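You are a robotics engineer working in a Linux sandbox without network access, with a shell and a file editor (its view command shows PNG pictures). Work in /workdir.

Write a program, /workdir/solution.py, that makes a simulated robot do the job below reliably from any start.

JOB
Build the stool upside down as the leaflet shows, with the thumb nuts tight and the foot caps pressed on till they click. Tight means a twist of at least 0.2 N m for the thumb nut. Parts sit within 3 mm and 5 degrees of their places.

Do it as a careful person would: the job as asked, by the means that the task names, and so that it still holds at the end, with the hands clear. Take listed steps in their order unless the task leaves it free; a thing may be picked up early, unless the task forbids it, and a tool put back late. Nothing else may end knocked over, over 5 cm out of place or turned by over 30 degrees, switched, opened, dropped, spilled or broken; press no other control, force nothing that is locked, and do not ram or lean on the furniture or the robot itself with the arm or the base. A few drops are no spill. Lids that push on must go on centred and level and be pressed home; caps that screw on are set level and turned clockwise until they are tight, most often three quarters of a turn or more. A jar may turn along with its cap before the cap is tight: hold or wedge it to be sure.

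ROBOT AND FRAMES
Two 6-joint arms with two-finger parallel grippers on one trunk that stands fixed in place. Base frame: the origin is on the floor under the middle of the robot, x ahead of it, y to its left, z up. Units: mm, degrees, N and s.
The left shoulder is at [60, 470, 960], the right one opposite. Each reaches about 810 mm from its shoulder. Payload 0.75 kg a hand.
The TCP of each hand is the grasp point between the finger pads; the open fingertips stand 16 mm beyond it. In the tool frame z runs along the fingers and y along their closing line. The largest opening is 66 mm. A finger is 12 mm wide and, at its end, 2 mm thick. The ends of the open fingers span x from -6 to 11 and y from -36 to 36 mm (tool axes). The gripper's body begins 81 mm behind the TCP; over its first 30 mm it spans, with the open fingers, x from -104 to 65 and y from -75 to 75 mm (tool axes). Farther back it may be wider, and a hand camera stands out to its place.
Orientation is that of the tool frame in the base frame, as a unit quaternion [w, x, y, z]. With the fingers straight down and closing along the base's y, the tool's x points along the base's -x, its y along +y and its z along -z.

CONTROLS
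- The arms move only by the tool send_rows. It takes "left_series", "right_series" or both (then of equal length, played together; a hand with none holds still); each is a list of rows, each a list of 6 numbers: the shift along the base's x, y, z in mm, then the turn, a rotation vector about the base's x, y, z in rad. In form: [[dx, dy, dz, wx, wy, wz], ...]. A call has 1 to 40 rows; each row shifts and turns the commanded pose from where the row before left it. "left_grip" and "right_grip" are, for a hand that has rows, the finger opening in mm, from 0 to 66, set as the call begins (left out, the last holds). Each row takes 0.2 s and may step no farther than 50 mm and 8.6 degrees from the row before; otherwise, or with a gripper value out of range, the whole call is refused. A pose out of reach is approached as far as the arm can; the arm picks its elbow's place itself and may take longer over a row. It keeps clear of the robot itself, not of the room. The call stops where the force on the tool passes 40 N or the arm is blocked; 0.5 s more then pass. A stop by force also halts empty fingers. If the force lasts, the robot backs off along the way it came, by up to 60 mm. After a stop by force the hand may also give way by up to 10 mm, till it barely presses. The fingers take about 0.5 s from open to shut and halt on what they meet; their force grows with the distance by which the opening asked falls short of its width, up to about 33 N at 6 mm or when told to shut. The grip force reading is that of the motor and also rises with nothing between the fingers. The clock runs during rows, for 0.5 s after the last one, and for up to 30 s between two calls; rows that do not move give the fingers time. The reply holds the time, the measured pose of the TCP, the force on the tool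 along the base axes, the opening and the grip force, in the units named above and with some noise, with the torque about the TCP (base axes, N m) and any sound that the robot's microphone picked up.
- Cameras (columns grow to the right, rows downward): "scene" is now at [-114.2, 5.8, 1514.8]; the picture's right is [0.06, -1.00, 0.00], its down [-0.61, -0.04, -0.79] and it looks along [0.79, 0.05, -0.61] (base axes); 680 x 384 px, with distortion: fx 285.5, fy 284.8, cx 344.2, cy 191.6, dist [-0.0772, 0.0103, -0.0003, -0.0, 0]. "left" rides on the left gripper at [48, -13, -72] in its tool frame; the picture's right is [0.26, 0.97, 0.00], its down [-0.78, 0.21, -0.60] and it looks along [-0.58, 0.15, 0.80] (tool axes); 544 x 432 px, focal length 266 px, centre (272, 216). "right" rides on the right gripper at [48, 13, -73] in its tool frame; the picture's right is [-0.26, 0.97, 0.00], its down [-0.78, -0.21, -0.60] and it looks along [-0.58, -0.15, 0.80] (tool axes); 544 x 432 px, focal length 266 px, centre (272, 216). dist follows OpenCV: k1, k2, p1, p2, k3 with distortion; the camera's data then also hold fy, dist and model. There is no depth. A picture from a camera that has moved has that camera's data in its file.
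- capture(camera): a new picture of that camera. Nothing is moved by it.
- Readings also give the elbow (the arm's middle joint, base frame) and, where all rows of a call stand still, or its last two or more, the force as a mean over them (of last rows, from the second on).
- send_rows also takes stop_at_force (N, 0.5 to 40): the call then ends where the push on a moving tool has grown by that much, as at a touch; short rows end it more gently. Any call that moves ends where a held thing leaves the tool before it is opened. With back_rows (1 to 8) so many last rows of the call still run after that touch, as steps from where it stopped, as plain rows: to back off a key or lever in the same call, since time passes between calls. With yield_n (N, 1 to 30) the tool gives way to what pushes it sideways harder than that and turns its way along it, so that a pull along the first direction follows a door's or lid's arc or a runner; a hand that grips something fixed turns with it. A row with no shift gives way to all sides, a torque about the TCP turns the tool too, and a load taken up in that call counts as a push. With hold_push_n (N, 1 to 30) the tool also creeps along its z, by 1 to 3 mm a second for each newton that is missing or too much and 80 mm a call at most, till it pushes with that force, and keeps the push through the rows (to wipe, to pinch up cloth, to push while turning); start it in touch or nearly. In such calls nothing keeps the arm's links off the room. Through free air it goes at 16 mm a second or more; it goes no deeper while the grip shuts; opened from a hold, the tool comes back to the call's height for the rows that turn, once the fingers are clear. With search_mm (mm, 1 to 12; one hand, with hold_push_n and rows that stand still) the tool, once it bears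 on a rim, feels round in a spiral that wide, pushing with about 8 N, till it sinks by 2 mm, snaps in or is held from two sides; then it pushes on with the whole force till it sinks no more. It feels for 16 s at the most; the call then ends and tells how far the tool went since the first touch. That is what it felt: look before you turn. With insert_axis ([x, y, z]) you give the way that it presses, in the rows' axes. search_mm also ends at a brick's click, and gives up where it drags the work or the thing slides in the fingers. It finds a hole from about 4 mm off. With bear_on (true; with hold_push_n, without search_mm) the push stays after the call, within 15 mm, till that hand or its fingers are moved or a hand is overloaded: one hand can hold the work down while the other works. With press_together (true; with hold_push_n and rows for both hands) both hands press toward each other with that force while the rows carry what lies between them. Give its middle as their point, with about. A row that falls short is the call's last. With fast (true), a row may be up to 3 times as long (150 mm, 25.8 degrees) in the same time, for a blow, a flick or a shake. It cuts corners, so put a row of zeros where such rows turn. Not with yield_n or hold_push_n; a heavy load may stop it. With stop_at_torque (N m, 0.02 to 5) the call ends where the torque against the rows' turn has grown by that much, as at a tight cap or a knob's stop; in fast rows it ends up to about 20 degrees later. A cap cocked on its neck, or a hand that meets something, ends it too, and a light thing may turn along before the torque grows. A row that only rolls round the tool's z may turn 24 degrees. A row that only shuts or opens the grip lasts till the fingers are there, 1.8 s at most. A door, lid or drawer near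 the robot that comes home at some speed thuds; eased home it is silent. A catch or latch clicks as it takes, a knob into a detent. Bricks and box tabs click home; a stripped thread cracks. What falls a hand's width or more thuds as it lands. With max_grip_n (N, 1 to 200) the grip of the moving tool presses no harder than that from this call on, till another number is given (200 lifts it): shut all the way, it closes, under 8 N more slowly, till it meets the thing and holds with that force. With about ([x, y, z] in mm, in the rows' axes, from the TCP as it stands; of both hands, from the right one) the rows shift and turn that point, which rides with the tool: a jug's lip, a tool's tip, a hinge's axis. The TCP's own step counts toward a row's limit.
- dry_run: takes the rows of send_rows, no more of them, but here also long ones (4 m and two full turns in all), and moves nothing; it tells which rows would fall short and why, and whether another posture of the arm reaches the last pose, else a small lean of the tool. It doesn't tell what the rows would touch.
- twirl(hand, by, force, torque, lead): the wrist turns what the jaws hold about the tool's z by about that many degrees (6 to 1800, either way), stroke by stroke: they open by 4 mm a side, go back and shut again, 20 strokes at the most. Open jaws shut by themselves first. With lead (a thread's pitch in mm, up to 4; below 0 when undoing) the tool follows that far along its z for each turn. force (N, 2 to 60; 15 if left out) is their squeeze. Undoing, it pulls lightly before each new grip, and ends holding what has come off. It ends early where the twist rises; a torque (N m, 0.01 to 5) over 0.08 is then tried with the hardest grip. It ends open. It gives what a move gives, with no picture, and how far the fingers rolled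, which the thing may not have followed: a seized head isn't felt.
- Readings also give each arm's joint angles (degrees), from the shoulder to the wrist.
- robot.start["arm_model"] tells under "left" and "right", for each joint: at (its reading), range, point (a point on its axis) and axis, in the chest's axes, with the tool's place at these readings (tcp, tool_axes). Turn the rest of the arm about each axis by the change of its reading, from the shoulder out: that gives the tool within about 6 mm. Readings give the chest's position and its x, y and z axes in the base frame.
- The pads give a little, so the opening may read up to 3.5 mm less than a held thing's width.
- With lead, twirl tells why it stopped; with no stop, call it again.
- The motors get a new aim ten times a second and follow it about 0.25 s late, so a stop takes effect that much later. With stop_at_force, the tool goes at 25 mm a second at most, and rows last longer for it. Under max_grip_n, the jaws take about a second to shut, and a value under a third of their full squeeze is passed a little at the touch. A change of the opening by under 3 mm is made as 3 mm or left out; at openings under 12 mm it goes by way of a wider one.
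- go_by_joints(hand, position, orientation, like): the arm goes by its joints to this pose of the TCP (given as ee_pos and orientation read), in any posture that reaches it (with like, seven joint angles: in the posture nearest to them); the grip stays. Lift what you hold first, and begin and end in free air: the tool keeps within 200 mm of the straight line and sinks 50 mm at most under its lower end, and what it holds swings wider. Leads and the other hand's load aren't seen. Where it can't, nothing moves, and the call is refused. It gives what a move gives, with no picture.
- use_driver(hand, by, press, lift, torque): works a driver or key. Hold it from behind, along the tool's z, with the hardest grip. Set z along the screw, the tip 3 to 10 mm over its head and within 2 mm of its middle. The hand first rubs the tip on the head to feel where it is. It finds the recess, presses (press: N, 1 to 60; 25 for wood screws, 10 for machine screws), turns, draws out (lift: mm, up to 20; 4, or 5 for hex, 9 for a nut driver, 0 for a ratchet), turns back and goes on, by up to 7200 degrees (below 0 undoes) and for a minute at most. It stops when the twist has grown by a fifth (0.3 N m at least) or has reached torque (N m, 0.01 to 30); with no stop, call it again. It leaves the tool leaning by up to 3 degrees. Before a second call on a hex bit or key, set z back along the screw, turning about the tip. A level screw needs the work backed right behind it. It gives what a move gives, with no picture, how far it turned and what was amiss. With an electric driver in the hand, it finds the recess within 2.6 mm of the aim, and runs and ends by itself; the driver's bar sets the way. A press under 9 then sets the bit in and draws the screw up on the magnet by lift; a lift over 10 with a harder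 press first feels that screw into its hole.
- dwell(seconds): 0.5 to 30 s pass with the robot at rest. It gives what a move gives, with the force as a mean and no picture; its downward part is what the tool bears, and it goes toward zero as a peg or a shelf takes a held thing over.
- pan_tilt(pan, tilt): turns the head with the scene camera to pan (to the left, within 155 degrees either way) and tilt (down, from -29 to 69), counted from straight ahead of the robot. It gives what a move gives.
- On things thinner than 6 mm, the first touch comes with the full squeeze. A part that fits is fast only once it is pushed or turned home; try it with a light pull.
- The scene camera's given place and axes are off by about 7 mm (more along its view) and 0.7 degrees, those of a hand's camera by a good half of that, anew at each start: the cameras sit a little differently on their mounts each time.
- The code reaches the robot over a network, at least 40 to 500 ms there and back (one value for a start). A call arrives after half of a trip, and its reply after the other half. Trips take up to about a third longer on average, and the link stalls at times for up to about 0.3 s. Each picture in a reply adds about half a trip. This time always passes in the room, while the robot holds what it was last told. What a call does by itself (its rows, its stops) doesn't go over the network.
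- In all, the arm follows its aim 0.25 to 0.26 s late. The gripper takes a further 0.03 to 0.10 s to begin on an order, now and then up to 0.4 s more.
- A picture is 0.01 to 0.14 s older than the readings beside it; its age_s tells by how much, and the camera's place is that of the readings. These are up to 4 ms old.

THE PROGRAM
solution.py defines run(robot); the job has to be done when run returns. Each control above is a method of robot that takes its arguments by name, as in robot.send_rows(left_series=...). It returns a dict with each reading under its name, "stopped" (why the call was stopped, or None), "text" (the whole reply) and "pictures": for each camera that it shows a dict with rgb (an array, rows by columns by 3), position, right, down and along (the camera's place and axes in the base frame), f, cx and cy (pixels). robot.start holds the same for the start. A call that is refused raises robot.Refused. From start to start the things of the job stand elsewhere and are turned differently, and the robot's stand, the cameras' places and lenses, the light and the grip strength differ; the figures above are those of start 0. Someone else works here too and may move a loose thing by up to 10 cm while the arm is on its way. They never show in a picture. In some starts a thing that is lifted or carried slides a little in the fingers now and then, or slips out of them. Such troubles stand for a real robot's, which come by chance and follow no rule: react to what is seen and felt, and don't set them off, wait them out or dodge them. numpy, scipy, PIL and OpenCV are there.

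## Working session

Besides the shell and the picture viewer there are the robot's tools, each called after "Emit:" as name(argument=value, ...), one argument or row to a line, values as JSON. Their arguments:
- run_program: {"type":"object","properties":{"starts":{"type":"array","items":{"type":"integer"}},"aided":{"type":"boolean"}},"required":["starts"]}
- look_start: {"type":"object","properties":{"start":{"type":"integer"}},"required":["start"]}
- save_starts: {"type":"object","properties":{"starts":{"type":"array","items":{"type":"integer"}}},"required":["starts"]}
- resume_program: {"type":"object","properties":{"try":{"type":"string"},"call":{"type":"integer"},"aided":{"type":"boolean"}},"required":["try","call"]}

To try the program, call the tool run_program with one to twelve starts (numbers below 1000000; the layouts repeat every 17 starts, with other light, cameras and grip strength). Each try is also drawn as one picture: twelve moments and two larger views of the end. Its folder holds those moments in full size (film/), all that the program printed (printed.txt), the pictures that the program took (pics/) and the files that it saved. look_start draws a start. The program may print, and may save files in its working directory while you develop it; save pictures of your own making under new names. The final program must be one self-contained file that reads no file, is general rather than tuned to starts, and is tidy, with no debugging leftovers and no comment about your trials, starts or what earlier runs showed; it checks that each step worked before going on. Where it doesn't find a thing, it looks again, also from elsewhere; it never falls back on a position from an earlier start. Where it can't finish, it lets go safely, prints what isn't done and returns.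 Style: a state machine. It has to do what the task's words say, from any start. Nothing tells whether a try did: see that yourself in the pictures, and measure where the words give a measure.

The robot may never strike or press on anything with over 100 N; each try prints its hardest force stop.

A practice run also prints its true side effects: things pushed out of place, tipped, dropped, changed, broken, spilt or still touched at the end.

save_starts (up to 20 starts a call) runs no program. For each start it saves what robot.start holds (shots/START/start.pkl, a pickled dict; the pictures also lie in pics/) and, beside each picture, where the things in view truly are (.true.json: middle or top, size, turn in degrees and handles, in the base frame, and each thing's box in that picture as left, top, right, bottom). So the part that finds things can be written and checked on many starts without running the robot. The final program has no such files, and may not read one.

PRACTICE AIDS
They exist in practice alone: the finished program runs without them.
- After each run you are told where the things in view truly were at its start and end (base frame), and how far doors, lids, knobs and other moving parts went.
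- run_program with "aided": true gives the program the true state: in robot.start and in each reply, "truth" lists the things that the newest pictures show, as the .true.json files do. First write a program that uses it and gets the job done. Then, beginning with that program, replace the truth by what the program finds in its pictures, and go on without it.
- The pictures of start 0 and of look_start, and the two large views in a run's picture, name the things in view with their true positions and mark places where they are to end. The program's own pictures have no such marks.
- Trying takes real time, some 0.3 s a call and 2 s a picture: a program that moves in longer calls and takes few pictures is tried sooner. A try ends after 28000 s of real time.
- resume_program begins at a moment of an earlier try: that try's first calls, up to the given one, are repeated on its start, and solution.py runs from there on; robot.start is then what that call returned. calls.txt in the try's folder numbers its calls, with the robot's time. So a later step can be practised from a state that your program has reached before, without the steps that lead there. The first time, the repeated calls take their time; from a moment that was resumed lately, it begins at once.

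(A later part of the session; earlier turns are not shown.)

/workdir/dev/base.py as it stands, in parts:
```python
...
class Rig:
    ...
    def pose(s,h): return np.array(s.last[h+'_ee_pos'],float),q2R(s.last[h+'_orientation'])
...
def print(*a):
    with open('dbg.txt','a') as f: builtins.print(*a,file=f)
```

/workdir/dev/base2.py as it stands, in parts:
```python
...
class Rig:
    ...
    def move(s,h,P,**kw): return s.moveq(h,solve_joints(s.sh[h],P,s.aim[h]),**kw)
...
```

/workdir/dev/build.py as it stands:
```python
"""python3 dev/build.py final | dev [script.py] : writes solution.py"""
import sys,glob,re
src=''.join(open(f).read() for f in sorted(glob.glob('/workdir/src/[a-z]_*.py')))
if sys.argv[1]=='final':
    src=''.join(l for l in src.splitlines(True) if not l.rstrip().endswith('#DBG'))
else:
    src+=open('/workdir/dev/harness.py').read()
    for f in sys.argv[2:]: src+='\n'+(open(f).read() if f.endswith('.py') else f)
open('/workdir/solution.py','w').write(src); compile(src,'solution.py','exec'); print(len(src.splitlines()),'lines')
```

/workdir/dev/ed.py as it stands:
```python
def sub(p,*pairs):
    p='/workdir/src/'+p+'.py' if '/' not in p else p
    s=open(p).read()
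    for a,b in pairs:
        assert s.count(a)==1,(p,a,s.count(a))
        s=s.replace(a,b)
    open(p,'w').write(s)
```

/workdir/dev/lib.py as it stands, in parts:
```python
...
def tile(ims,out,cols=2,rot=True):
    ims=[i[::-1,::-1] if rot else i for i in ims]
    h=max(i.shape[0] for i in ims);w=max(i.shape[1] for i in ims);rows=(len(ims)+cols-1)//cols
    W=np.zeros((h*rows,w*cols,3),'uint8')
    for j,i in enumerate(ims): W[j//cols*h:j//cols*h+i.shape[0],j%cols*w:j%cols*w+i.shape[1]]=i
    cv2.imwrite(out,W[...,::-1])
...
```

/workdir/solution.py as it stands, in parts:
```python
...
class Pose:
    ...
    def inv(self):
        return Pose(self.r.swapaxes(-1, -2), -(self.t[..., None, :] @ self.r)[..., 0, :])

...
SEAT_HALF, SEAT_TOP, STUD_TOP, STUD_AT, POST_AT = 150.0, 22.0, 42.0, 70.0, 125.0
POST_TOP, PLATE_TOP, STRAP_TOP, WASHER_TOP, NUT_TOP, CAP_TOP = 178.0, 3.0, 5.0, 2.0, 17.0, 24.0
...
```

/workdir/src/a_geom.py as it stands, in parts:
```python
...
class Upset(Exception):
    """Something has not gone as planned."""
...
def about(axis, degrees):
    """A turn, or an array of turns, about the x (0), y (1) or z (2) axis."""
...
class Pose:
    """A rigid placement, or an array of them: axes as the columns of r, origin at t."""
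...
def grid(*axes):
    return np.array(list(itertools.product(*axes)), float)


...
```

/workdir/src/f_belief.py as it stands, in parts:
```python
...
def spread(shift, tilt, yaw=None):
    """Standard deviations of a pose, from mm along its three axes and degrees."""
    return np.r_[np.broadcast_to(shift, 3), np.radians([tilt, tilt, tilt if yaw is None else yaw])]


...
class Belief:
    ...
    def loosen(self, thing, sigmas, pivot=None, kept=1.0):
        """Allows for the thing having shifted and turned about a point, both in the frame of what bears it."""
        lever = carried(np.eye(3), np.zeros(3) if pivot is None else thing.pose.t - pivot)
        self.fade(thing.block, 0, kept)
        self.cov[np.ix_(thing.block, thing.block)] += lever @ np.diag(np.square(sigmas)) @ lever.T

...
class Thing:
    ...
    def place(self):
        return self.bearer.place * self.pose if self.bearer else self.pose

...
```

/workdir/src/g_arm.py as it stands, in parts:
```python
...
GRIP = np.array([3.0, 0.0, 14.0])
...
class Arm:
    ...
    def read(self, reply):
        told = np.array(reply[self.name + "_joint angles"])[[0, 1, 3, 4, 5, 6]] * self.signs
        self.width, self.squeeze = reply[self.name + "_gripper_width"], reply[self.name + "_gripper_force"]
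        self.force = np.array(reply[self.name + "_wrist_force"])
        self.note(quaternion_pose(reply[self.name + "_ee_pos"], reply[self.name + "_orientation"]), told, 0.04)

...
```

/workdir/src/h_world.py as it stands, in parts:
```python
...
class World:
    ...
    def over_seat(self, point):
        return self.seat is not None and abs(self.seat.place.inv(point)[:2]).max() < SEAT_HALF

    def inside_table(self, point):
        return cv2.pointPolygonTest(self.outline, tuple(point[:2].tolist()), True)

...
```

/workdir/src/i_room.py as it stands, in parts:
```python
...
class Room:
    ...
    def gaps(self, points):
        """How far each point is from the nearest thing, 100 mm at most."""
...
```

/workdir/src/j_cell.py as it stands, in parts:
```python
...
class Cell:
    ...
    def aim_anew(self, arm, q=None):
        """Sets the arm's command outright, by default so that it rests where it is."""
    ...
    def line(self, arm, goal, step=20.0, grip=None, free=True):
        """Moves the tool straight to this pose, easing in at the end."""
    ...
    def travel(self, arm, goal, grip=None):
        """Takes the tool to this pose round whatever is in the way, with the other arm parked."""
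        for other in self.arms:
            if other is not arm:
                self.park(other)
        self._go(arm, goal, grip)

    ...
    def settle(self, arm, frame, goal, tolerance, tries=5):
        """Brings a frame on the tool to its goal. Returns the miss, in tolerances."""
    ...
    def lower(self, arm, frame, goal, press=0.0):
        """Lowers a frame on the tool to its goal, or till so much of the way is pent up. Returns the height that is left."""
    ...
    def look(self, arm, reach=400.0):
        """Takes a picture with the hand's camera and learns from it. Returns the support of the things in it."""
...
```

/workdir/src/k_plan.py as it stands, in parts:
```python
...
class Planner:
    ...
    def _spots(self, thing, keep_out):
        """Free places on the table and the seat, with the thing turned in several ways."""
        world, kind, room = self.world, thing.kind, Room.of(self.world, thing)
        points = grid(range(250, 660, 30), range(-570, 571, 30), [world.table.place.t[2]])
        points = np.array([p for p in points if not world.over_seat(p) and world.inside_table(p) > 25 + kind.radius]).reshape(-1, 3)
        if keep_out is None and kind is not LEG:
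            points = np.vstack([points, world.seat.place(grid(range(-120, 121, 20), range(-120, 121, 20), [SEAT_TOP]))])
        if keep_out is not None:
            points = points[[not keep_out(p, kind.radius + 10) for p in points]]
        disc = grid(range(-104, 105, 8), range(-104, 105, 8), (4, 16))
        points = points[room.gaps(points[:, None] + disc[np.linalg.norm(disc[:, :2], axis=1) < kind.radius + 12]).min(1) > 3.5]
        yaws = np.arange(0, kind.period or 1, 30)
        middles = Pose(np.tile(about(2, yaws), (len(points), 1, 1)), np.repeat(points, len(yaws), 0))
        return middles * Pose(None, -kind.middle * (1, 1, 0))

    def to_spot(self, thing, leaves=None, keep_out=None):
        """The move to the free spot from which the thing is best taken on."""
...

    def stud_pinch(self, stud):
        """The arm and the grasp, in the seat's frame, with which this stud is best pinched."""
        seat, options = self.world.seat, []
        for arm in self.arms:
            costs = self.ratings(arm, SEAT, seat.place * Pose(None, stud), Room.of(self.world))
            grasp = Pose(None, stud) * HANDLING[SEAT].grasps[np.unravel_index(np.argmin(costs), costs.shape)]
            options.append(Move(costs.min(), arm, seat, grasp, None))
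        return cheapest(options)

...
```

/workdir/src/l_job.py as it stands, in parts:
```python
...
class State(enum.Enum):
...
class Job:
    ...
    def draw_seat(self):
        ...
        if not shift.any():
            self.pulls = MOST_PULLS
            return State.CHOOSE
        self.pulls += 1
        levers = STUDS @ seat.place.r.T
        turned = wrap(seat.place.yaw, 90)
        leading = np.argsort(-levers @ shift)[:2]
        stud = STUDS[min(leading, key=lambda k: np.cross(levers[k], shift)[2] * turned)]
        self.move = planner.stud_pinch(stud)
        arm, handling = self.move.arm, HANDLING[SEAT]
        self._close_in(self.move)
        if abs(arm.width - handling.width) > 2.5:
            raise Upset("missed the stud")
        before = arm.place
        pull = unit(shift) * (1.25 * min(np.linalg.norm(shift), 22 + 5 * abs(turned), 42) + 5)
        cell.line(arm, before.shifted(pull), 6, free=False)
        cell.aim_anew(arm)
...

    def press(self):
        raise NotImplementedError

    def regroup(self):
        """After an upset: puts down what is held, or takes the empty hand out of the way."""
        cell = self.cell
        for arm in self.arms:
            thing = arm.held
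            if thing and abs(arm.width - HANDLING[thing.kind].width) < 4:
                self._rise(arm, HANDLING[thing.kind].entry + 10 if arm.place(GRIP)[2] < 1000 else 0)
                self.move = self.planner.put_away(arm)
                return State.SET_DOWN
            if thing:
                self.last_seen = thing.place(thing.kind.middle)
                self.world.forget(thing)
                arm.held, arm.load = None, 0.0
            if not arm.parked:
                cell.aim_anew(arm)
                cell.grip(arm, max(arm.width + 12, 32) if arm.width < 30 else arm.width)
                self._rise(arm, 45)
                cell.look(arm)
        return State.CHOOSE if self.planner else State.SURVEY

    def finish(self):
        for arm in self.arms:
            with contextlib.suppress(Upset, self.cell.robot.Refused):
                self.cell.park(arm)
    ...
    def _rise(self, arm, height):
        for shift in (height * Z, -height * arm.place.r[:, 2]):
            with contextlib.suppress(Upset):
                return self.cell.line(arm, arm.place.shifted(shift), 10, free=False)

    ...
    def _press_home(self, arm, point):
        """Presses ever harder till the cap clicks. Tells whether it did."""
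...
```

```bash
cd /workdir && (python3 dev/t8.py 103 104 107 > /tmp/a.txt 2>&1 & python3 dev/t8.py 110 112 115 118 > /tmp/b.txt 2>&1; wait); cut -c1-170 /tmp/a.txt
```

```text
103 seat [428.  97. 740.] -2 reach 623
  leg    l cost  0.9 tilt -15 [587. 388.] -> [557. 218.] slot j3 70 62 j6 -101 -112 0.1s P[2 rows gap 62 0.0s][12 rows gap 27 0.0s][8 rows gap 21 0.0s]
  leg    r cost 10.0 tilt -40 [ 646. -126.] -> [550. -32.] slot j3 37 49 j6 116 -114 0.1s P[14 rows gap 25 0.0s][16 rows gap 33 0.0s][27 rows gap 11 0.9s]
  leg    r cost  0.9 tilt  -0 [ 554. -295.] -> [300. -24.] slot j3 67 70 j6 137 62 0.0s [17 rows gap 29 0.6s][19 rows gap 28 0.1s]
  leg    l cost  2.0 tilt   5 [604. 502.] -> [307. 226.] slot j3 59 113 j6 -95 134 0.0s P[17 rows gap 29 0.0s][12 rows gap 27 0.0s][26 rows gap 26 0.8s]
  strap  l cost  2.0 tilt  -0 [453. 419.] -> [498.  95.] slot j3 110 57 j6 -102 47 0.3s [15 rows gap 25 0.5s][19 rows gap 25 1.0s]
  strap  l cost  2.1 tilt  -0 [399. 431.] -> [358.  99.] slot j3 123 82 j6 -102 -148 0.1s [16 rows gap 31 0.2s][13 rows gap 20 0.1s]
  washer r cost  0.9 tilt  -5 [ 394. -250.] -> [356.  29.] slot j3 105 55 j6 -50 148 1.9s P[18 rows gap 38 0.0s][15 rows gap 42 0.0s][16 rows gap 16 0.1s]
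  washer r cost  6.3 tilt  25 [ 395. -301.] -> [496.  25.] slot j3 113 48 j6 124 7 1.0s [15 rows gap 12 0.1s][13 rows gap 16 0.0s]
  washer r cost  5.8 tilt -10 [ 392. -200.] -> [425.  -3.] SPOT j3 102 57 j6 -82 152 1.3s [9 rows gap 26 0.0s][13 rows gap 30 0.1s]
  washer l cost  1.1 tilt -10 [425.  -3.] -> [500. 165.] slot j3 57 71 j6 148 86 0.6s P[20 rows gap 32 0.0s][22 rows gap 29 0.2s][8 rows gap 25 0.1s]
  washer r cost  5.7 tilt -10 [ 391. -150.] -> [425.  -3.] SPOT j3 85 57 j6 -51 152 1.0s P[18 rows gap 33 0.1s][17 rows gap 29 0.0s][10 rows gap 25 0.1s]
  washer l cost  1.1 tilt -10 [425.  -3.] -> [360. 169.] slot j3 57 97 j6 148 -54 0.3s P[20 rows gap 32 0.0s][22 rows gap 29 0.2s][12 rows gap 24 0.2s]
  nut    r cost  1.2 tilt  -5 [ 274. -318.] -> [356.  29.] slot j3 135 54 j6 3 148 1.9s P[15 rows gap 32 0.0s][13 rows gap 37 0.0s][17 rows gap 16 0.1s]
       strokes l tilt 5 120 2.1s j3 65
  nut    r cost  5.7 tilt  25 [ 547. -250.] -> [496.  25.] slot j3 89 48 j6 69 7 1.1s [15 rows gap 10 0.1s][12 rows gap 16 0.1s]
       strokes l tilt 18 80 0.3s j3 55
  nut    r cost  5.7 tilt -10 [ 464. -176.] -> [425.  -3.] SPOT j3 88 57 j6 -119 152 1.2s [9 rows gap 26 0.1s][14 rows gap 25 0.4s]
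  nut    l cost  1.1 tilt -10 [425.  -3.] -> [500. 165.] slot j3 57 58 j6 148 45 0.6s P[19 rows gap 36 0.0s][22 rows gap 36 0.2s][10 rows gap 24 0.1s]
       strokes l tilt 10 120 1.0s j3 61
  nut    r cost  5.8 tilt  10 [ 271. -153.] -> [425.  -3.] SPOT j3 115 55 j6 -97 7 1.0s P[18 rows gap 35 0.1s][17 rows gap 37 0.0s][11 rows gap 33 0.1s]
  nut    l cost  1.1 tilt -10 [425.  -3.] -> [360. 169.] slot j3 57 93 j6 148 -30 0.3s P[20 rows gap 31 0.0s][22 rows gap 36 0.2s][11 rows gap 26 0.2s]
       strokes l tilt 5 120 1.4s j3 99
  cap    l cost  1.4 tilt -10 [511. 568.] -> [557. 218.] slot j3 84 61 j6 -38 146 0.2s [16 rows gap 25 0.1s][17 rows gap 26 0.3s]
  cap    l cost  1.2 tilt  -5 [312. 561.] -> [307. 226.] slot j3 136 107 j6 -23 -46 0.1s [17 rows gap 33 0.2s][13 rows gap 21 0.0s]
  cap    l cost  2.0 tilt -10 [281. 497.] -> [299. -24.] slot j3 141 55 j6 -12 107 0.1s [12 rows gap 16 0.0s][21 rows gap 24 0.2s]
  cap    l cost 29.8 tilt  50 [628. 148.] -> [427.  37.] SPOT j3 68 94 j6 -105 114 0.3s [15 rows gap 10 0.1s][17 rows gap 3 0.3s]
  cap    r cost  8.8 tilt -40 [427.  37.] -> [549. -32.] slot j3 73 44 j6 98 -119 0.0s P[17 rows gap 28 0.1s][19 rows gap 30 0.1s][14 rows gap 28 0.5s]
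104 seat [543.  40. 741.] -1 reach 706
  shift [-70. -10.   0.] ['cap', 'nut'] 646
  cap    r cost  4.4 tilt  -0 [358. -18.] -> [ 370. -180.] SPOT j3 59 99 j6 43 46 0.2s P[1 rows gap 62 0.0s][20 rows gap 34 0.0s][8 rows gap 24 0.0s]
  shift [-70. -10.   0.] ['nut'] 646
  nut    r cost  4.4 tilt  -0 [349. -72.] -> [ 370. -240.] SPOT j3 79 109 j6 56 40 0.4s [5 rows gap 33 0.0s][7 rows gap 24 0.0s]
  shift [-70. -10.   0.] [] 646
  leg    r cost 17.7 tilt  35 [ 723. -342.] -> [ 665. -345.] SPOT j3 49 60 j6 16 68 0.3s [11 rows gap 28 0.0s][5 rows gap 44 0.0s]
  leg    r cost  7.5 tilt -40 [ 665. -345.] -> [597. -97.] slot j3 61 55 j6 105 -118 0.1s [10 rows gap 22 0.1s][29 rows gap 25 1.0s]
  leg    l cost 26.1 tilt -55 [806. 340.] -> [555. 555.] SPOT j3 41 87 j6 -161 -61 0.3s P[19 rows gap 30 0.1s][16 rows gap 22 0.0s][15 rows gap 43 0.0s]
  leg    l cost  5.5 tilt -20 [555. 555.] -> [600. 153.] slot j3 61 46 j6 59 144 0.1s [15 rows gap 23 0.5s][20 rows gap 24 0.4s]
  leg    l cost  0.7 tilt  -0 [566. 349.] -> [350. 156.] slot j3 66 94 j6 -90 -46 0.0s [14 rows gap 27 0.4s][15 rows gap 26 0.1s]
  leg    r cost  2.1 tilt -20 [ 633. -210.] -> [347. -94.] slot j3 43 97 j6 150 130 0.0s P[14 rows gap 27 0.0s][15 rows gap 25 0.0s][16 rows gap 26 0.1s]
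  strap  l cost  2.0 tilt  -0 [448. 352.] -> [403.  31.] slot j3 105 66 j6 -106 40 0.2s P[15 rows gap 23 0.0s][13 rows gap 41 0.0s][17 rows gap 27 0.4s]
  strap  l cost 10.4 tilt  25 [501. 348.] -> [543.  29.] slot j3 82 41 j6 -127 65 0.0s [14 rows gap 25 0.2s][20 rows gap 13 0.9s]
  washer r cost  0.6 tilt  -0 [ 479. -270.] -> [402. -39.] slot j3 87 57 j6 28 -110 1.7s P[27 rows gap 4 0.1s][13 rows gap 42 0.0s][14 rows gap 19 0.1s]
  washer r cost  4.3 tilt -20 [ 491. -318.] -> [542. -41.] slot j3 99 44 j6 -83 -161 0.9s [11 rows gap 19 0.1s][11 rows gap 24 0.1s]
  washer r cost  6.2 tilt  -5 [ 455. -172.] -> [353.  31.] SPOT j3 78 51 j6 -75 -146 1.5s [10 rows gap 22 0.1s][13 rows gap 25 0.1s]
  washer l cost  0.2 tilt  -0 [353.  31.] -> [404. 101.] slot j3 71 79 j6 154 -136 0.6s P[24 rows gap 26 0.1s][23 rows gap 26 0.2s][18 rows gap 21 0.4s]
  washer r cost  6.3 tilt  -5 [ 467. -221.] -> [353.  31.] SPOT j3 88 51 j6 -111 -146 0.7s P[20 rows gap 16 0.1s][17 rows gap 41 0.1s][14 rows gap 21 0.1s]
  washer l cost  1.9 tilt -15 [353.  31.] -> [544.  99.] slot j3 78 57 j6 -100 153 0.2s P[24 rows gap 26 0.1s][20 rows gap 26 0.1s][14 rows gap 21 0.2s]
  nut    r cost  0.7 tilt  -0 [ 377. -318.] -> [402. -39.] slot j3 117 55 j6 29 -35 1.3s P[22 rows gap 26 0.1s][12 rows gap 37 0.0s][14 rows gap 26 0.1s]
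       strokes r tilt 5 120 1.6s j3 48
  nut    r cost  4.0 tilt -20 [ 499. -376.] -> [542. -41.] slot j3 68 44 j6 13 -161 0.9s [15 rows gap 26 0.1s][17 rows gap 25 0.3s]
       strokes r tilt 21 80 0.1s j3 42
  nut    r cost  5.3 tilt  -5 [ 389. -417.] -> [353.  31.] SPOT j3 117 51 j6 12 -146 1.2s [17 rows gap 22 0.1s][19 rows gap 27 0.1s]
  nut    l cost  1.6 tilt -10 [353.  31.] -> [544.  99.] slot j3 76 48 j6 -106 155 0.5s P[23 rows gap 28 0.1s][20 rows gap 28 0.1s][14 rows gap 22 0.3s]
       strokes l tilt 14 120 0.3s j3 55
  nut    r cost  4.8 tilt  -5 [ 370. -240.] -> [353.  31.] SPOT j3 105 51 j6 35 -146 0.8s P[20 rows gap 25 0.1s][14 rows gap 37 0.0s][17 rows gap 27 0.2s]
  nut    l cost  0.2 tilt  -0 [353.  31.] -> [404. 101.] slot j3 70 78 j6 93 -136 0.3s P[23 rows gap 28 0.1s][21 rows gap 37 0.2s][16 rows gap 19 0.3s]
       strokes l tilt 5 120 1.3s j3 71
  cap    l cost  0.6 tilt  -0 [386. 275.] -> [350. 156.] slot j3 113 91 j6 -67 -136 0.2s [11 rows gap 17 0.1s][11 rows gap 20 0.0s]
  cap    l cost  4.5 tilt -25 [471. 534.] -> [600. 153.] slot j3 89 48 j6 -41 142 0.1s [15 rows gap 23 0.0s][19 rows gap 27 0.4s]
  cap    r cost  7.0 tilt -35 [ 370. -180.] -> [597. -97.] slot j3 67 41 j6 31 -129 0.1s P[18 rows gap 31 0.1s][16 rows gap 35 0.0s][13 rows gap 27 0.0s]
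  cap    l cost  4.7 tilt -30 [379. 224.] -> [347. -94.] slot j3 100 56 j6 -48 -141 0.0s P[19 rows gap 26 0.1s][13 rows gap 33 0.0s][14 rows gap 19 0.0s]
107 seat [446. 105. 742.] -0 reach 631
  leg    l cost  1.1 tilt -15 [587. 433.] -> [571. 229.] slot j3 68 51 j6 -100 -107 0.1s P[1 rows gap 62 0.0s][11 rows gap 26 0.0s][12 rows gap 9 0.1s]
  leg    r cost 17.3 tilt -40 [ 701. -203.] -> [ 505. -335.] SPOT j3 54 95 j6 -144 -65 0.4s P[14 rows gap 26 0.0s][17 rows gap 39 0.0s][13 rows gap 41 0.0s]
  leg    r cost  8.2 tilt -50 [ 505. -335.] -> [571. -21.] slot j3 70 54 j6 52 -104 0.1s [15 rows gap 23 0.7s][33 rows gap 26 1.0s]
  leg    r cost  0.9 tilt -15 [486. -89.] -> [321. -20.] slot j3 66 85 j6 -126 142 0.0s [6 rows gap 25 0.0s][28 rows gap 25 1.1s]
  leg    l cost  1.1 tilt  -5 [548. 588.] -> [321. 230.] slot j3 64 107 j6 33 -38 0.0s P[17 rows gap 27 0.0s][10 rows gap 31 0.0s][16 rows gap 25 0.0s]
  strap  l cost  2.2 tilt   5 [450. 447.] -> [516. 104.] slot j3 105 52 j6 -115 57 0.3s [11 rows gap 25 0.0s][20 rows gap 29 1.0s]
  strap  l cost  2.0 tilt  -0 [397. 436.] -> [376. 105.] slot j3 119 76 j6 -111 -140 0.1s [17 rows gap 24 0.3s][12 rows gap 27 0.1s]
  washer r cost  1.6 tilt  10 [ 330. -256.] -> [376.  35.] slot j3 120 56 j6 129 -36 1.9s P[18 rows gap 42 0.0s][14 rows gap 39 0.0s][19 rows gap 7 0.2s]
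  washer r cost  4.6 tilt  -0 [ 325. -206.] -> [250. -30.] SPOT j3 116 89 j6 45 112 1.8s [19 rows gap -0 0.2s][16 rows gap 7 0.1s]
  washer l cost  1.0 tilt  -0 [250. -30.] -> [516. 174.] slot j3 66 58 j6 157 -32 1.1s P[26 rows gap 7 0.1s][29 rows gap 7 0.1s][25 rows gap 7 0.2s]
  washer r cost  8.5 tilt -10 [ 336. -306.] -> [446. -15.] SPOT j3 122 59 j6 -33 151 2.1s P[16 rows gap 10 0.1s][14 rows gap 38 0.0s][12 rows gap 27 0.1s]
  washer l cost  2.4 tilt -15 [446. -15.] -> [376. 175.] slot j3 48 93 j6 154 61 0.6s P[19 rows gap 28 0.0s][22 rows gap 27 0.1s][10 rows gap 14 0.1s]
  washer r cost  8.2 tilt -10 [ 319. -156.] -> [446. -15.] SPOT j3 99 59 j6 -10 151 1.9s P[19 rows gap 24 0.1s][17 rows gap 20 0.0s][12 rows gap 19 0.1s]
  washer l cost  3.3 tilt -15 [446. -15.] -> [516.  34.] slot j3 48 42 j6 154 -159 0.2s P[19 rows gap 28 0.0s][22 rows gap 27 0.1s][17 rows gap 20 1.2s]
  nut    l cost  0.4 tilt  -0 [261.  42.] -> [376. 175.] slot j3 86 97 j6 -64 -42 1.9s [14 rows gap 13 0.1s][9 rows gap 17 0.1s]
       strokes l tilt 10 120 1.3s j3 89
  nut    r cost  1.4 tilt  10 [ 265. -221.] -> [376.  35.] slot j3 123 55 j6 151 -36 1.1s P[15 rows gap 26 0.0s][15 rows gap 31 0.0s][21 rows gap 7 0.2s]
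       strokes l tilt 5 120 1.7s j3 62
  nut    l cost  3.6 tilt  20 [287. -86.] -> [516. 174.] slot j3 59 81 j6 -50 -48 0.5s P[26 rows gap -0 0.1s][26 rows gap 11 0.1s][23 rows gap -1 0.3s]
       strokes l tilt 5 120 1.0s j3 61
  nut    r cost  7.7 tilt -10 [ 480. -292.] -> [446. -15.] SPOT j3 84 58 j6 -17 151 1.2s P[17 rows gap 21 0.0s][14 rows gap 34 0.0s][11 rows gap 30 0.1s]
  nut    l cost  2.6 tilt -15 [446. -15.] -> [516.  34.] slot j3 48 41 j6 155 -159 0.2s P[19 rows gap 34 0.0s][22 rows gap 27 0.1s][16 rows gap 20 1.4s]
       strokes l tilt 18 60 0.3s j3 48
  cap    l cost  1.6 tilt -10 [373. 564.] -> [571. 229.] slot j3 115 50 j6 -2 153 0.2s [18 rows gap 27 0.1s][16 rows gap 28 0.1s]
  cap    l cost  0.8 tilt  -5 [312. 459.] -> [321. 230.] slot j3 136 102 j6 -16 45 0.1s [15 rows gap 33 0.1s][12 rows gap 26 0.1s]
  cap    l cost  1.4 tilt -10 [333. 309.] -> [321. -20.] slot j3 119 56 j6 -25 -148 0.0s [12 rows gap 25 0.1s][16 rows gap 19 0.1s]
```

```bash
cd /workdir && cat dev/ed.py && python3 - <<'EOF'
exec(open('/workdir/dev/ed.py').read())
sub('l_job',("""    def press(self):
        raise NotImplementedError
""","""    def press(self):
        \"\"\"Presses a cap that has not clicked from above, with the shut fingers.\"\"\"
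        cell, slot, seat = self.cell, self.slot, self.world.seat
        cap, tips = slot.thing, Pose(None, GRIP + 2.3 * Z)
        self.move = self.planner.pinch(seat.place.inv(cap.place((0, 0, CAP_TOP + 12))))
        arm = self.move.arm

        def goal(height):
            return Pose(seat.place.r @ self.move.grasp.r, cap.place((0, 0, CAP_TOP)) + height * Z)

        cell.travel(arm, goal(40) * tips.inv, 0)
        cell.look(arm)
        cell.line(arm, goal(8) * tips.inv, 10)
        cell.look(arm)
        cell.settle(arm, tips, goal(5), spread(1.5, 3, 10))
        cell.lower(arm, tips, goal(0), 2.5)
        clicked = self._press_home(arm, tips.t)
        cell.aim_anew(arm)
        self._rise(arm, 45)
        self.belief.loosen(cap, spread((0.3, 0.3, 3), 2))
        cell.look(arm)
        slot.fast = clicked or (seat.place.inv * cap.place).t[2] < slot.pose.t[2] + 1
        if not slot.fast:
            raise Upset("the cap does not click")
        return State.CHOOSE
"""),("planner.stud_pinch(stud)","planner.pinch(stud)"))
sub('k_plan',("""    def stud_pinch(self, stud):
        \"\"\"The arm and the grasp, in the seat's frame, with which this stud is best pinched.\"\"\"""","""    def pinch(self, point):
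        \"\"\"The arm and the grasp with which the fingertips best reach this point, all in the seat's frame.\"\"\""""),
("seat.place * Pose(None, stud), Room","seat.place * Pose(None, point), Room"),("grasp = Pose(None, stud) *","grasp = Pose(None, point) *"))
EOF
python3 dev/build.py dev; cut -c1-170 /tmp/b.txt | grep -v "cost  [0-6]" | head -70
```

```text
def sub(p,*pairs):
    p='/workdir/src/'+p+'.py' if '/' not in p else p
    s=open(p).read()
    for a,b in pairs:
        assert s.count(a)==1,(p,a,s.count(a))
        s=s.replace(a,b)
    open(p,'w').write(s)
2267 lines
110 seat [473.   0. 739.] 5 reach 635
  leg    l cost 15.8 tilt -45 [738. 288.] -> [665. 495.] SPOT j3 36 60 j6 -129 84 0.4s P[18 rows gap 30 0.1s][15 rows gap 34 0.0s][27 rows gap 17 0.9s]
  strap  l cost 12.7 tilt  25 [407. 291.] -> [543.   6.] slot j3 119 28 j6 108 50 0.0s [13 rows gap 21 0.1s][14 rows gap 17 0.1s]
       strokes r tilt 5 120 1.2s j3 65
       strokes r tilt 21 80 0.2s j3 58
       strokes l tilt 5 120 1.3s j3 56
       strokes l tilt 14 120 0.2s j3 43
  cap    l cost 11.7 tilt -10 [550. 194.] -> [451.  18.] SPOT j3 66 45 j6 -154 -139 0.5s P[16 rows gap 35 0.0s][17 rows gap 19 0.0s][10 rows gap 13 0.1s]
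  cap    r cost  7.2 tilt -35 [451.  18.] -> [ 608. -114.] slot j3 69 55 j6 105 -138 0.0s P[18 rows gap 35 0.0s][19 rows gap 23 0.1s][14 rows gap 27 0.3s]
112 seat [508.  29. 740.] 7 reach 684
  shift [-30. -30.   0.] [] 642
  IMPOSSIBLE strap [466.73 291.61 753.85]
       strokes r tilt 5 120 1.0s j3 65
       strokes l tilt 14 120 0.2s j3 55
       strokes r tilt 21 120 0.1s j3 54
       strokes l tilt 5 120 1.2s j3 63
  cap    l cost  9.4 tilt -40 [655. 255.] -> [ 369. -141.] slot j3 64 52 j6 -94 -149 0.1s [17 rows gap 28 0.7s][16 rows gap 24 0.1s]
  cap    l cost 10.8 tilt  -0 [293. 190.] -> [280.  60.] SPOT j3 119 93 j6 -50 85 0.7s [14 rows gap 22 0.1s][17 rows gap 7 0.1s]
  cap    r cost  7.6 tilt -35 [280.  60.] -> [ 617. -110.] slot j3 79 53 j6 88 -138 0.0s P[25 rows gap 7 0.2s][28 rows gap 17 0.1s][16 rows gap 25 0.1s]
115 seat [509. -43. 742.] 0 reach 682
  shift [-50.   0.   0.] [] 645
  leg    l cost  9.4 tilt -50 [634. 213.] -> [583.  83.] slot j3 82 50 j6 96 -93 0.1s P[14 rows gap 38 0.0s][17 rows gap 45 0.1s][36 rows gap 24 0.8s]
  UPSET out of reach strap 41.83811272722849
  washer r cost  9.3 tilt -35 [ 397. -249.] -> [529.  27.] slot j3 78 60 j6 -18 149 1.0s [13 rows gap 27 0.1s][16 rows gap 11 0.2s]
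       strokes r tilt 10 120 0.5s j3 60
       strokes r tilt 5 120 1.2s j3 82
       strokes l tilt 5 120 1.6s j3 51
  nut    r cost  8.6 tilt  -0 [ 585. -468.] -> [339. -44.] SPOT j3 74 80 j6 -1 55 0.7s [18 rows gap 25 0.1s][17 rows gap 16 0.1s]
       strokes l tilt 21 100 0.1s j3 51
118 seat [449. 107. 739.] 0 reach 631
  washer r cost  7.3 tilt -10 [ 398. -170.] -> [449. -13.] SPOT j3 92 58 j6 -53 152 1.7s [18 rows gap -2 0.2s][11 rows gap 25 0.1s]
  washer r cost  7.2 tilt -10 [ 398. -119.] -> [449. -13.] SPOT j3 74 58 j6 -11 152 1.5s P[19 rows gap 24 0.1s][18 rows gap 33 0.0s][9 rows gap 22 0.1s]
  washer r cost  9.2 tilt -10 [ 399. -219.] -> [449. -13.] SPOT j3 103 58 j6 -67 152 1.1s P[18 rows gap 33 0.1s][16 rows gap 39 0.1s][13 rows gap 27 0.2s]
       strokes l tilt 5 120 1.4s j3 65
       strokes l tilt 10 120 0.8s j3 89
  nut    r cost  9.1 tilt -35 [ 641. -185.] -> [519.  37.] slot j3 68 59 j6 -120 156 0.3s P[17 rows gap 23 0.0s][19 rows gap 31 0.0s][16 rows gap 23 0.6s]
       strokes l tilt 18 80 0.2s j3 46
  nut    r cost 10.0 tilt  25 [587. -90.] -> [449.  47.] SPOT j3 58 60 j6 10 -10 0.7s [10 rows gap 28 0.1s][9 rows gap 30 0.1s]
       strokes l tilt 5 120 0.7s j3 64
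  cap    l cost 16.4 tilt  -5 [469. 294.] -> [449.  47.] SPOT j3 93 51 j6 -77 -135 0.3s [14 rows gap 18 0.0s][11 rows gap 19 0.1s]
  cap    r cost 12.2 tilt -50 [449.  47.] -> [574. -18.] slot j3 74 49 j6 81 -109 0.0s P[18 rows gap 30 0.1s][19 rows gap 27 0.0s][17 rows gap 24 0.6s]
```

```bash
cd /workdir && python3 - <<'EOF'
import pickle
t=pickle.load(open('dev/truth.pkl','rb'))
k=list(t)[0]; print(type(t[k])); 
for e in t[k]: print(e if not isinstance(t[k],dict) else (e,t[k][e]))
EOF
ls v | head -50; ls start0 start0/pics
```

```text
<class 'list'>
{'name': 'stool seat', 'centre': [608.0, 68.0, 761.0], 'size': [300.0, 300.0, 42.0], 'yaw': 87.0, 'tilt': 0, 'foot_top_z': [740.0, 782.0], 'box': [288, 204, 379, 273]}
{'name': 'tie strap', 'centre': [506.0, 343.0, 756.0], 'size': [170.0, 24.0, 5.0], 'yaw': -67.0, 'tilt': 0, 'foot_top_z': [754.0, 759.0], 'box': [231, 241, 281, 260]}
{'name': 'tie strap', 'centre': [556.0, 364.0, 756.0], 'size': [170.0, 24.0, 5.0], 'yaw': -67.0, 'tilt': 0, 'foot_top_z': [754.0, 759.0], 'box': [230, 231, 278, 248]}
{'name': 'gold stool leg', 'centre': [711.0, 535.0, 829.0], 'size': [96.0, 96.0, 178.0], 'yaw': -58.0, 'tilt': 0, 'foot_top_z': [740.0, 918.0], 'box': [203, 184, 237, 222]}
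{'name': 'washer', 'centre': [478.0, -139.0, 759.0], 'size': [20.0, 20.0, 2.0], 'yaw': -97.0, 'tilt': 0, 'foot_top_z': [758.0, 760.0]}
{'name': 'gold stool leg', 'centre': [774.0, 348.0, 829.0], 'size': [96.0, 96.0, 178.0], 'yaw': -116.0, 'tilt': 0, 'foot_top_z': [740.0, 918.0], 'box': [252, 173, 287, 214]}
{'name': 'washer', 'centre': [471.0, -189.0, 759.0], 'size': [20.0, 20.0, 2.0], 'yaw': -97.0, 'tilt': 0, 'foot_top_z': [758.0, 760.0]}
{'name': 'gold stool leg', 'centre': [702.0, -210.0, 829.0], 'size': [96.0, 96.0, 178.0], 'yaw': -89.0, 'tilt': 0, 'foot_top_z': [740.0, 918.0], 'box': [398, 197, 424, 231]}
{'name': 'washer', 'centre': [465.0, -238.0, 759.0], 'size': [20.0, 20.0, 2.0], 'yaw': -97.0, 'tilt': 0, 'foot_top_z': [758.0, 760.0]}
{'name': 'gold stool leg', 'centre': [556.0, -425.0, 829.0], 'size': [96.0, 96.0, 178.0], 'yaw': 10.0, 'tilt': 0, 'foot_top_z': [740.0, 918.0], 'box': [460, 235, 505, 265]}
{'name': 'thumb nut', 'centre': [405.0, -149.0, 748.0], 'size': [26.0, 26.0, 17.0], 'yaw': 111.0, 'tilt': 0, 'foot_top_z': [740.0, 757.0], 'box': [397, 280, 406, 288]}
{'name': 'foot cap', 'centre': [557.0, 497.0, 752.0], 'size': [22.0, 22.0, 24.0], 'yaw': -13.0, 'tilt': 0, 'foot_top_z': [740.0, 764.0], 'box': [215, 233, 225, 243]}
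{'name': 'thumb nut', 'centre': [710.0, -331.0, 748.0], 'size': [26.0, 26.0, 17.0], 'yaw': -57.0, 'tilt': 0, 'foot_top_z': [740.0, 757.0], 'box': [437, 216, 444, 223]}
{'name': 'foot cap', 'centre': [407.0, 220.0, 752.0], 'size': [22.0, 22.0, 24.0], 'yaw': 173.0, 'tilt': 0, 'foot_top_z': [740.0, 764.0], 'box': [281, 272, 290, 283]}
{'name': 'thumb nut', 'centre': [394.0, -389.0, 748.0], 'size': [26.0, 26.0, 17.0], 'yaw': 20.0, 'tilt': 0, 'foot_top_z': [740.0, 757.0], 'box': [473, 286, 483, 295]}
{'name': 'foot cap', 'centre': [367.0, 323.0, 752.0], 'size': [22.0, 22.0, 24.0], 'yaw': 59.0, 'tilt': 0, 'foot_top_z': [740.0, 764.0], 'box': [244, 279, 255, 292]}
{'name': 'washer', 'centre': [459.0, -288.0, 759.0], 'size': [20.0, 20.0, 2.0], 'yaw': -97.0, 'tilt': 0, 'foot_top_z': [758.0, 760.0]}
a.png
b.png
c.png
leaf.png
scenes0.png
scenes1.png
scenes2.png
top0.png
top1.png
start0:
pics

start0/pics:
000_left.json
000_left.png
000_right.json
000_right.png
000_scene.json
000_scene.png
```

View /workdir/start0/pics/000_scene.png

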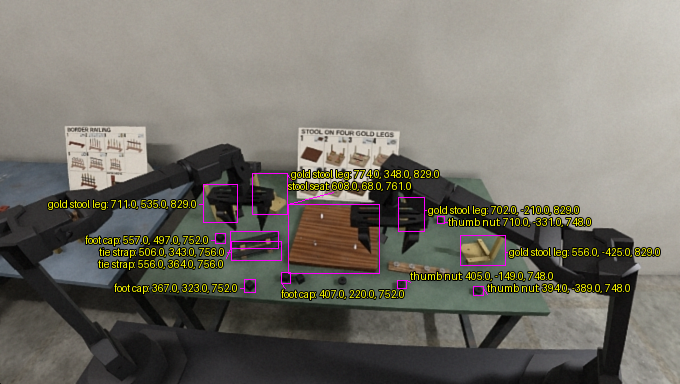

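View /workdir/v/leaf.png

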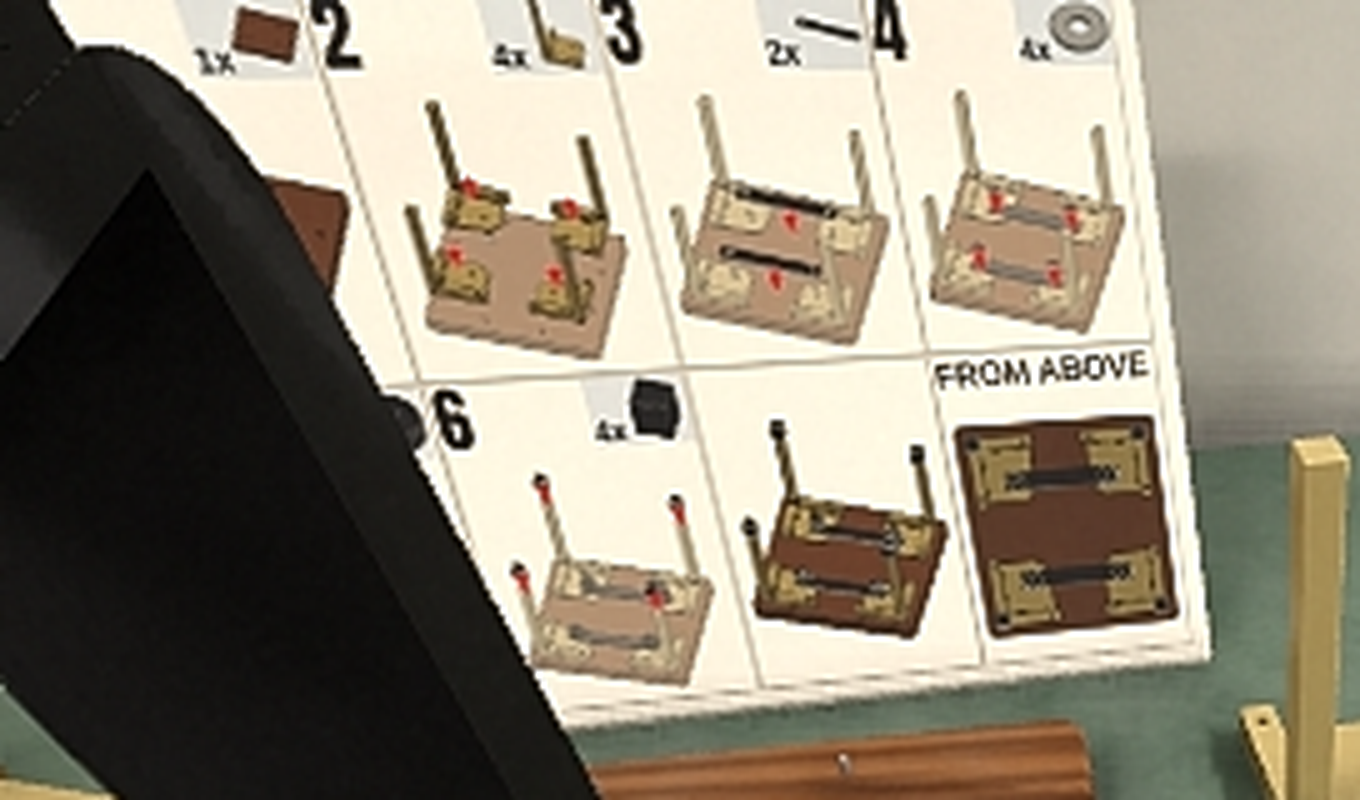

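```bash
cd /workdir && python3 - <<'EOF'
import pickle
t=pickle.load(open('dev/truth.pkl','rb'))
for k in sorted(t):
    print(k,[ (e['centre'][:2],e['yaw']) for e in t[k] if e['name']=='stool seat'])
EOF
```

```text
0 [([608.0, 68.0], 87.0)]
1 [([430.0, 100.0], -92.0)]
2 [([550.0, 50.0], -90.0)]
3 [([430.0, 37.0], -87.0)]
4 [([499.0, -70.0], -86.0)]
5 [([450.0, 100.0], -90.0)]
6 [([422.0, 26.0], -2.0)]
7 [([461.0, 42.0], -90.0)]
8 [([485.0, -12.0], -86.0)]
9 [([508.0, -26.0], -177.0)]
10 [([501.0, 29.0], -173.0)]
11 [([504.0, -69.0], 177.0)]
12 [([457.0, -22.0], -176.0)]
13 [([500.0, -50.0], -90.0)]
14 [([528.0, -59.0], -83.0)]
15 [([513.0, -53.0], 1.0)]
16 [([450.0, 100.0], -90.0)]
```

```bash
cd /workdir && python3 - <<'EOF'
exec(open('/workdir/dev/ed.py').read())
sub('k_plan',("""        points = np.array([p for p in points if not world.over_seat(p) and world.inside_table(p) > 25 + kind.radius]).reshape(-1, 3)
        if keep_out is None and kind is not LEG:
            points = np.vstack([points, world.seat.place(grid(range(-120, 121, 20), range(-120, 121, 20), [SEAT_TOP]))])
        if keep_out is not None:
            points = points[[not keep_out(p, kind.radius + 10) for p in points]]
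        disc = grid(range(-104, 105, 8), range(-104, 105, 8), (4, 16))
        points = points[room.gaps(points[:, None] + disc[np.linalg.norm(disc[:, :2], axis=1) < kind.radius + 12]).min(1) > 3.5]
        yaws = np.arange(0, kind.period or 1, 30)
        middles = Pose(np.tile(about(2, yaws), (len(points), 1, 1)), np.repeat(points, len(yaws), 0))
        return middles * Pose(None, -kind.middle * (1, 1, 0))
""","""        points = np.array([p for p in points if not world.over_seat(p) and world.inside_table(p) > 25 + kind.radius]).reshape(-1, 3)
        if keep_out is not None:
            points = points[[not keep_out(p, kind.radius + 10) for p in points]]
        elif kind is not LEG:
            marks = [mark for mark in range(-120, 121, 20) if abs(mark) + kind.radius < SEAT_HALF]
            points = np.vstack([points, world.seat.place(grid(marks, marks, [SEAT_TOP]))])
        yaws = world.seat.place.yaw + np.arange(0, kind.period or 1, 30)
        middles = Pose(np.tile(about(2, yaws), (len(points), 1, 1)), np.repeat(points, len(yaws), 0))
        halves = np.ptp(kind.corners, axis=0)[:2] / 2 + 11
        footprint = grid(*(np.linspace(-half, half, int(half / 5) + 2) for half in halves), [4])
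        return middles[room.gaps(middles(footprint)).min(1) > 3.5] * Pose(None, -kind.middle * (1, 1, 0))
"""))
EOF
(python3 dev/t8.py 112 > /tmp/a.txt 2>&1 & python3 dev/t8.py 115 > /tmp/b.txt 2>&1; wait); cut -c1-170 /tmp/a.txt /tmp/b.txt | grep -v "washer\|nut\|strokes"; python3 dev/build.py dev
```

```text
112 seat [508.  29. 740.] 7 reach 684
  shift [-30. -30.   0.] [] 642
  leg    r cost  5.8 tilt -35 [ 531. -331.] -> [ 617. -110.] slot j3 105 58 j6 -88 -135 0.1s P[1 rows gap 62 0.0s][14 rows gap 36 0.1s][9 rows gap 23 0.0s]
  leg    l cost  5.7 tilt -30 [505. 459.] -> [587. 138.] slot j3 92 53 j6 61 -115 0.1s P[18 rows gap 42 0.1s][13 rows gap 26 0.1s][24 rows gap 27 0.8s]
  leg    r cost  2.4 tilt -25 [ 685. -360.] -> [ 369. -141.] slot j3 61 106 j6 -151 106 0.0s P[15 rows gap 35 0.0s][15 rows gap 36 0.0s][29 rows gap 26 0.8s]
  leg    l cost  3.5 tilt  25 [700. 327.] -> [339. 108.] slot j3 50 109 j6 -7 49 0.0s P[13 rows gap 26 0.0s][14 rows gap 36 0.0s][20 rows gap 26 0.1s]
  strap  l cost  1.8 tilt  -0 [420. 319.] -> [470.  68.] slot j3 114 60 j6 -89 -56 0.2s [11 rows gap 29 0.0s][10 rows gap 27 0.1s]
  strap  l cost  8.3 tilt  10 [467. 292.] -> [419.  -9.] SPOT j3 96 54 j6 110 -72 1.0s [12 rows gap 33 0.1s][14 rows gap 36 0.2s]
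  strap  r cost  1.5 tilt   5 [419.  -9.] -> [487. -71.] slot j3 61 64 j6 53 43 0.1s P[20 rows gap 25 0.0s][21 rows gap 23 0.0s][5 rows gap 24 0.1s]
  cap    l cost  1.2 tilt  -5 [316. 439.] -> [339. 108.] slot j3 139 80 j6 25 -59 0.1s P[22 rows gap 20 0.0s][11 rows gap 34 0.0s][12 rows gap 17 0.0s]
  cap    l cost  5.0 tilt -30 [282. 389.] -> [587. 138.] slot j3 144 56 j6 -29 124 0.1s [14 rows gap 30 0.1s][18 rows gap 29 0.2s]
  cap    l cost  9.4 tilt -40 [655. 255.] -> [ 369. -141.] slot j3 64 52 j6 -94 -149 0.0s [17 rows gap 28 0.6s][16 rows gap 24 0.1s]
  cap    l cost 10.9 tilt  -0 [293. 190.] -> [280.  60.] SPOT j3 119 93 j6 -50 78 0.6s [14 rows gap 22 0.1s][16 rows gap 9 0.1s]
  cap    r cost  7.6 tilt -35 [280.  60.] -> [ 617. -110.] slot j3 74 53 j6 84 -138 0.0s P[21 rows gap 9 0.1s][24 rows gap 18 0.1s][16 rows gap 25 0.1s]
115 seat [509. -43. 742.] 0 reach 682
  shift [-50.   0.   0.] [] 645
  leg    r cost  6.6 tilt -35 [ 726. -417.] -> [ 585. -167.] slot j3 52 59 j6 123 96 0.1s P[2 rows gap 62 0.0s][13 rows gap 43 0.0s][19 rows gap 19 0.2s]
  leg    l cost  9.4 tilt -50 [634. 213.] -> [583.  83.] slot j3 82 50 j6 96 -93 0.1s P[14 rows gap 38 0.0s][17 rows gap 45 0.1s][36 rows gap 24 0.9s]
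  leg    l cost  1.5 tilt -15 [489. 447.] -> [333.  81.] slot j3 95 91 j6 -66 114 0.0s [11 rows gap 18 0.0s][29 rows gap 26 0.8s]
  leg    r cost  4.9 tilt  15 [ 623. -241.] -> [ 335. -169.] slot j3 52 94 j6 40 -142 0.0s P[19 rows gap 25 0.2s][14 rows gap 27 0.0s][18 rows gap 25 0.3s]
  strap  l cost  2.4 tilt  10 [424. 253.] -> [389. -44.] slot j3 111 56 j6 76 40 0.2s P[17 rows gap 24 0.2s][14 rows gap 39 0.0s][12 rows gap 25 0.1s]
  strap  l cost 10.5 tilt  10 [478. 256.] -> [459.  17.] SPOT j3 99 57 j6 77 50 0.6s [12 rows gap 20 0.1s][9 rows gap 22 0.1s]
  strap  r cost  4.6 tilt  20 [459.  17.] -> [529. -43.] slot j3 62 55 j6 -57 -65 0.1s P[18 rows gap 37 0.0s][19 rows gap 36 0.1s][5 rows gap 25 0.1s]
  cap    l cost  0.9 tilt  -5 [333. 360.] -> [333.  81.] slot j3 129 71 j6 5 -51 0.1s [11 rows gap 25 0.0s][11 rows gap 16 0.0s]
  cap    l cost  6.8 tilt -35 [589. 165.] -> [583.  83.] slot j3 77 47 j6 111 131 0.1s [13 rows gap 28 0.0s][9 rows gap 18 0.0s]
  cap    l cost  5.0 tilt   5 [367. 174.] -> [339. -44.] SPOT j3 99 49 j6 145 32 0.3s [11 rows gap 18 0.0s][16 rows gap 15 0.1s]
  cap    r cost  0.5 tilt  -0 [339. -44.] -> [ 335. -169.] slot j3 81 98 j6 -125 45 0.0s P[23 rows gap 18 0.1s][22 rows gap 28 0.2s][11 rows gap 26 0.1s]
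2268 lines
```

Emit:
run_program(
  starts=[3,7],
)

```text
start 3: the program ran to its end; ended at 762 s after 524 calls; force stops 14, the hardest at 62 N; side effects: none; picture: runs/024_start3/film.png
truly, at the start (base frame, mm): stool seat middle [430.0, 37.0, 761.0], turned -87.0 degrees; tie strap middle [382.0, 334.0, 756.0], turned -89.0 degrees; tie strap middle [436.0, 335.0, 756.0], turned -89.0 degrees; gold stool leg middle [522.0, 309.0, 829.0], turned 175.0 degrees; washer middle [390.0, -175.0, 759.0], turned -90.0 degrees; gold stool leg middle [681.0, 507.0, 829.0], turned -47.0 degrees; washer middle [390.0, -225.0, 759.0], turned -90.0 degrees; gold stool leg middle [641.0, -288.0, 829.0], turned -15.0 degrees; washer middle [390.0, -275.0, 759.0], turned -90.0 degrees; gold stool leg middle [490.0, -311.0, 829.0], turned 36.0 degrees; washer middle [390.0, -325.0, 759.0], turned -90.0 degrees; thumb nut middle [440.0, -426.0, 748.0], turned 72.0 degrees; foot cap middle [349.0, 544.0, 752.0], turned -31.0 degrees; thumb nut middle [451.0, -176.0, 748.0], turned -174.0 degrees; foot cap middle [460.0, 475.0, 752.0], turned 128.0 degrees; thumb nut middle [354.0, -388.0, 748.0], turned 109.0 degrees
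truly, at the end (base frame, mm): stool seat middle [430.0, 35.0, 761.0], turned -87.0 degrees; tie strap middle [382.0, 334.0, 756.0], turned -89.0 degrees; tie strap middle [436.0, 335.0, 756.0], turned -89.0 degrees; gold stool leg middle [510.0, 125.0, 851.0], turned -176.0 degrees; washer middle [390.0, -175.0, 759.0], turned -90.0 degrees; gold stool leg middle [330.0, 29.0, 810.0], turned 3.0 degrees; washer middle [390.0, -225.0, 759.0], turned -90.0 degrees; gold stool leg middle [351.0, -55.0, 851.0], turned 3.0 degrees; washer middle [390.0, -275.0, 759.0], turned -90.0 degrees; gold stool leg middle [520.0, -44.0, 851.0], turned 94.0 degrees; washer middle [390.0, -325.0, 759.0], turned -90.0 degrees; thumb nut middle [440.0, -426.0, 748.0], turned 72.0 degrees; foot cap middle [349.0, 544.0, 752.0], turned -31.0 degrees; thumb nut middle [451.0, -176.0, 748.0], turned -174.0 degrees; foot cap middle [460.0, 475.0, 752.0], turned 128.0 degrees; thumb nut middle [354.0, -388.0, 748.0], turned 109.0 degrees
Not done: leg, strap, strap, washer, washer, washer, washer, nut, nut, nut, nut, cap, cap, cap, cap.

start 7: the program ran to its end; ended at 3310 s after 2190 calls; force stops 0; side effects: none; picture: runs/024_start7/film.png
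truly, at the start (base frame, mm): stool seat middle [461.0, 42.0, 761.0], turned -90.0 degrees; tie strap middle [382.0, 339.0, 756.0], turned -101.0 degrees; tie strap middle [435.0, 329.0, 756.0], turned -101.0 degrees; gold stool leg middle [595.0, 309.0, 829.0], turned -16.0 degrees; washer middle [409.0, -175.0, 759.0], turned -101.0 degrees; gold stool leg middle [686.0, 480.0, 829.0], turned 23.0 degrees; washer middle [400.0, -224.0, 759.0], turned -101.0 degrees; gold stool leg middle [692.0, -245.0, 829.0], turned -40.0 degrees; washer middle [391.0, -273.0, 759.0], turned -101.0 degrees; gold stool leg middle [514.0, -251.0, 829.0], turned 28.0 degrees; washer middle [381.0, -322.0, 759.0], turned -101.0 degrees; thumb nut middle [297.0, -295.0, 748.0], turned 44.0 degrees; foot cap middle [277.0, 97.0, 752.0], turned 86.0 degrees; thumb nut middle [271.0, 4.0, 748.0], turned 173.0 degrees; foot cap middle [511.0, 479.0, 752.0], turned 156.0 degrees; thumb nut middle [297.0, -152.0, 748.0], turned -165.0 degrees
truly, at the end (base frame, mm): stool seat middle [459.0, 41.0, 761.0], turned -90.0 degrees; tie strap middle [389.0, 40.0, 767.0], turned 90.0 degrees; tie strap middle [529.0, 41.0, 767.0], turned -90.0 degrees; gold stool leg middle [544.0, 127.0, 851.0], turned -180.0 degrees; washer middle [529.0, 112.0, 771.0], turned 50.0 degrees; gold stool leg middle [375.0, 126.0, 851.0], turned -90.0 degrees; washer middle [389.0, 111.0, 771.0], turned -102.0 degrees; gold stool leg middle [374.0, -44.0, 851.0], turned 1.0 degrees; gold stool leg middle [545.0, -43.0, 851.0], turned 90.0 degrees; thumb nut middle [297.0, -295.0, 748.0], turned 44.0 degrees; foot cap middle [277.0, 97.0, 752.0], turned 86.0 degrees; thumb nut middle [271.0, 4.0, 748.0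], turned 173.0 degrees; foot cap middle [511.0, 479.0, 752.0], turned 156.0 degrees; thumb nut middle [389.0, -29.0, 780.0], turned 161.0 degrees; foot cap middle [316.0, 463.0, 752.0], turned -37.0 degrees; thumb nut middle [523.0, -139.0, 748.0], turned 30.0 degrees
Not done: nut, nut, nut, nut, cap, cap, cap, cap.
```

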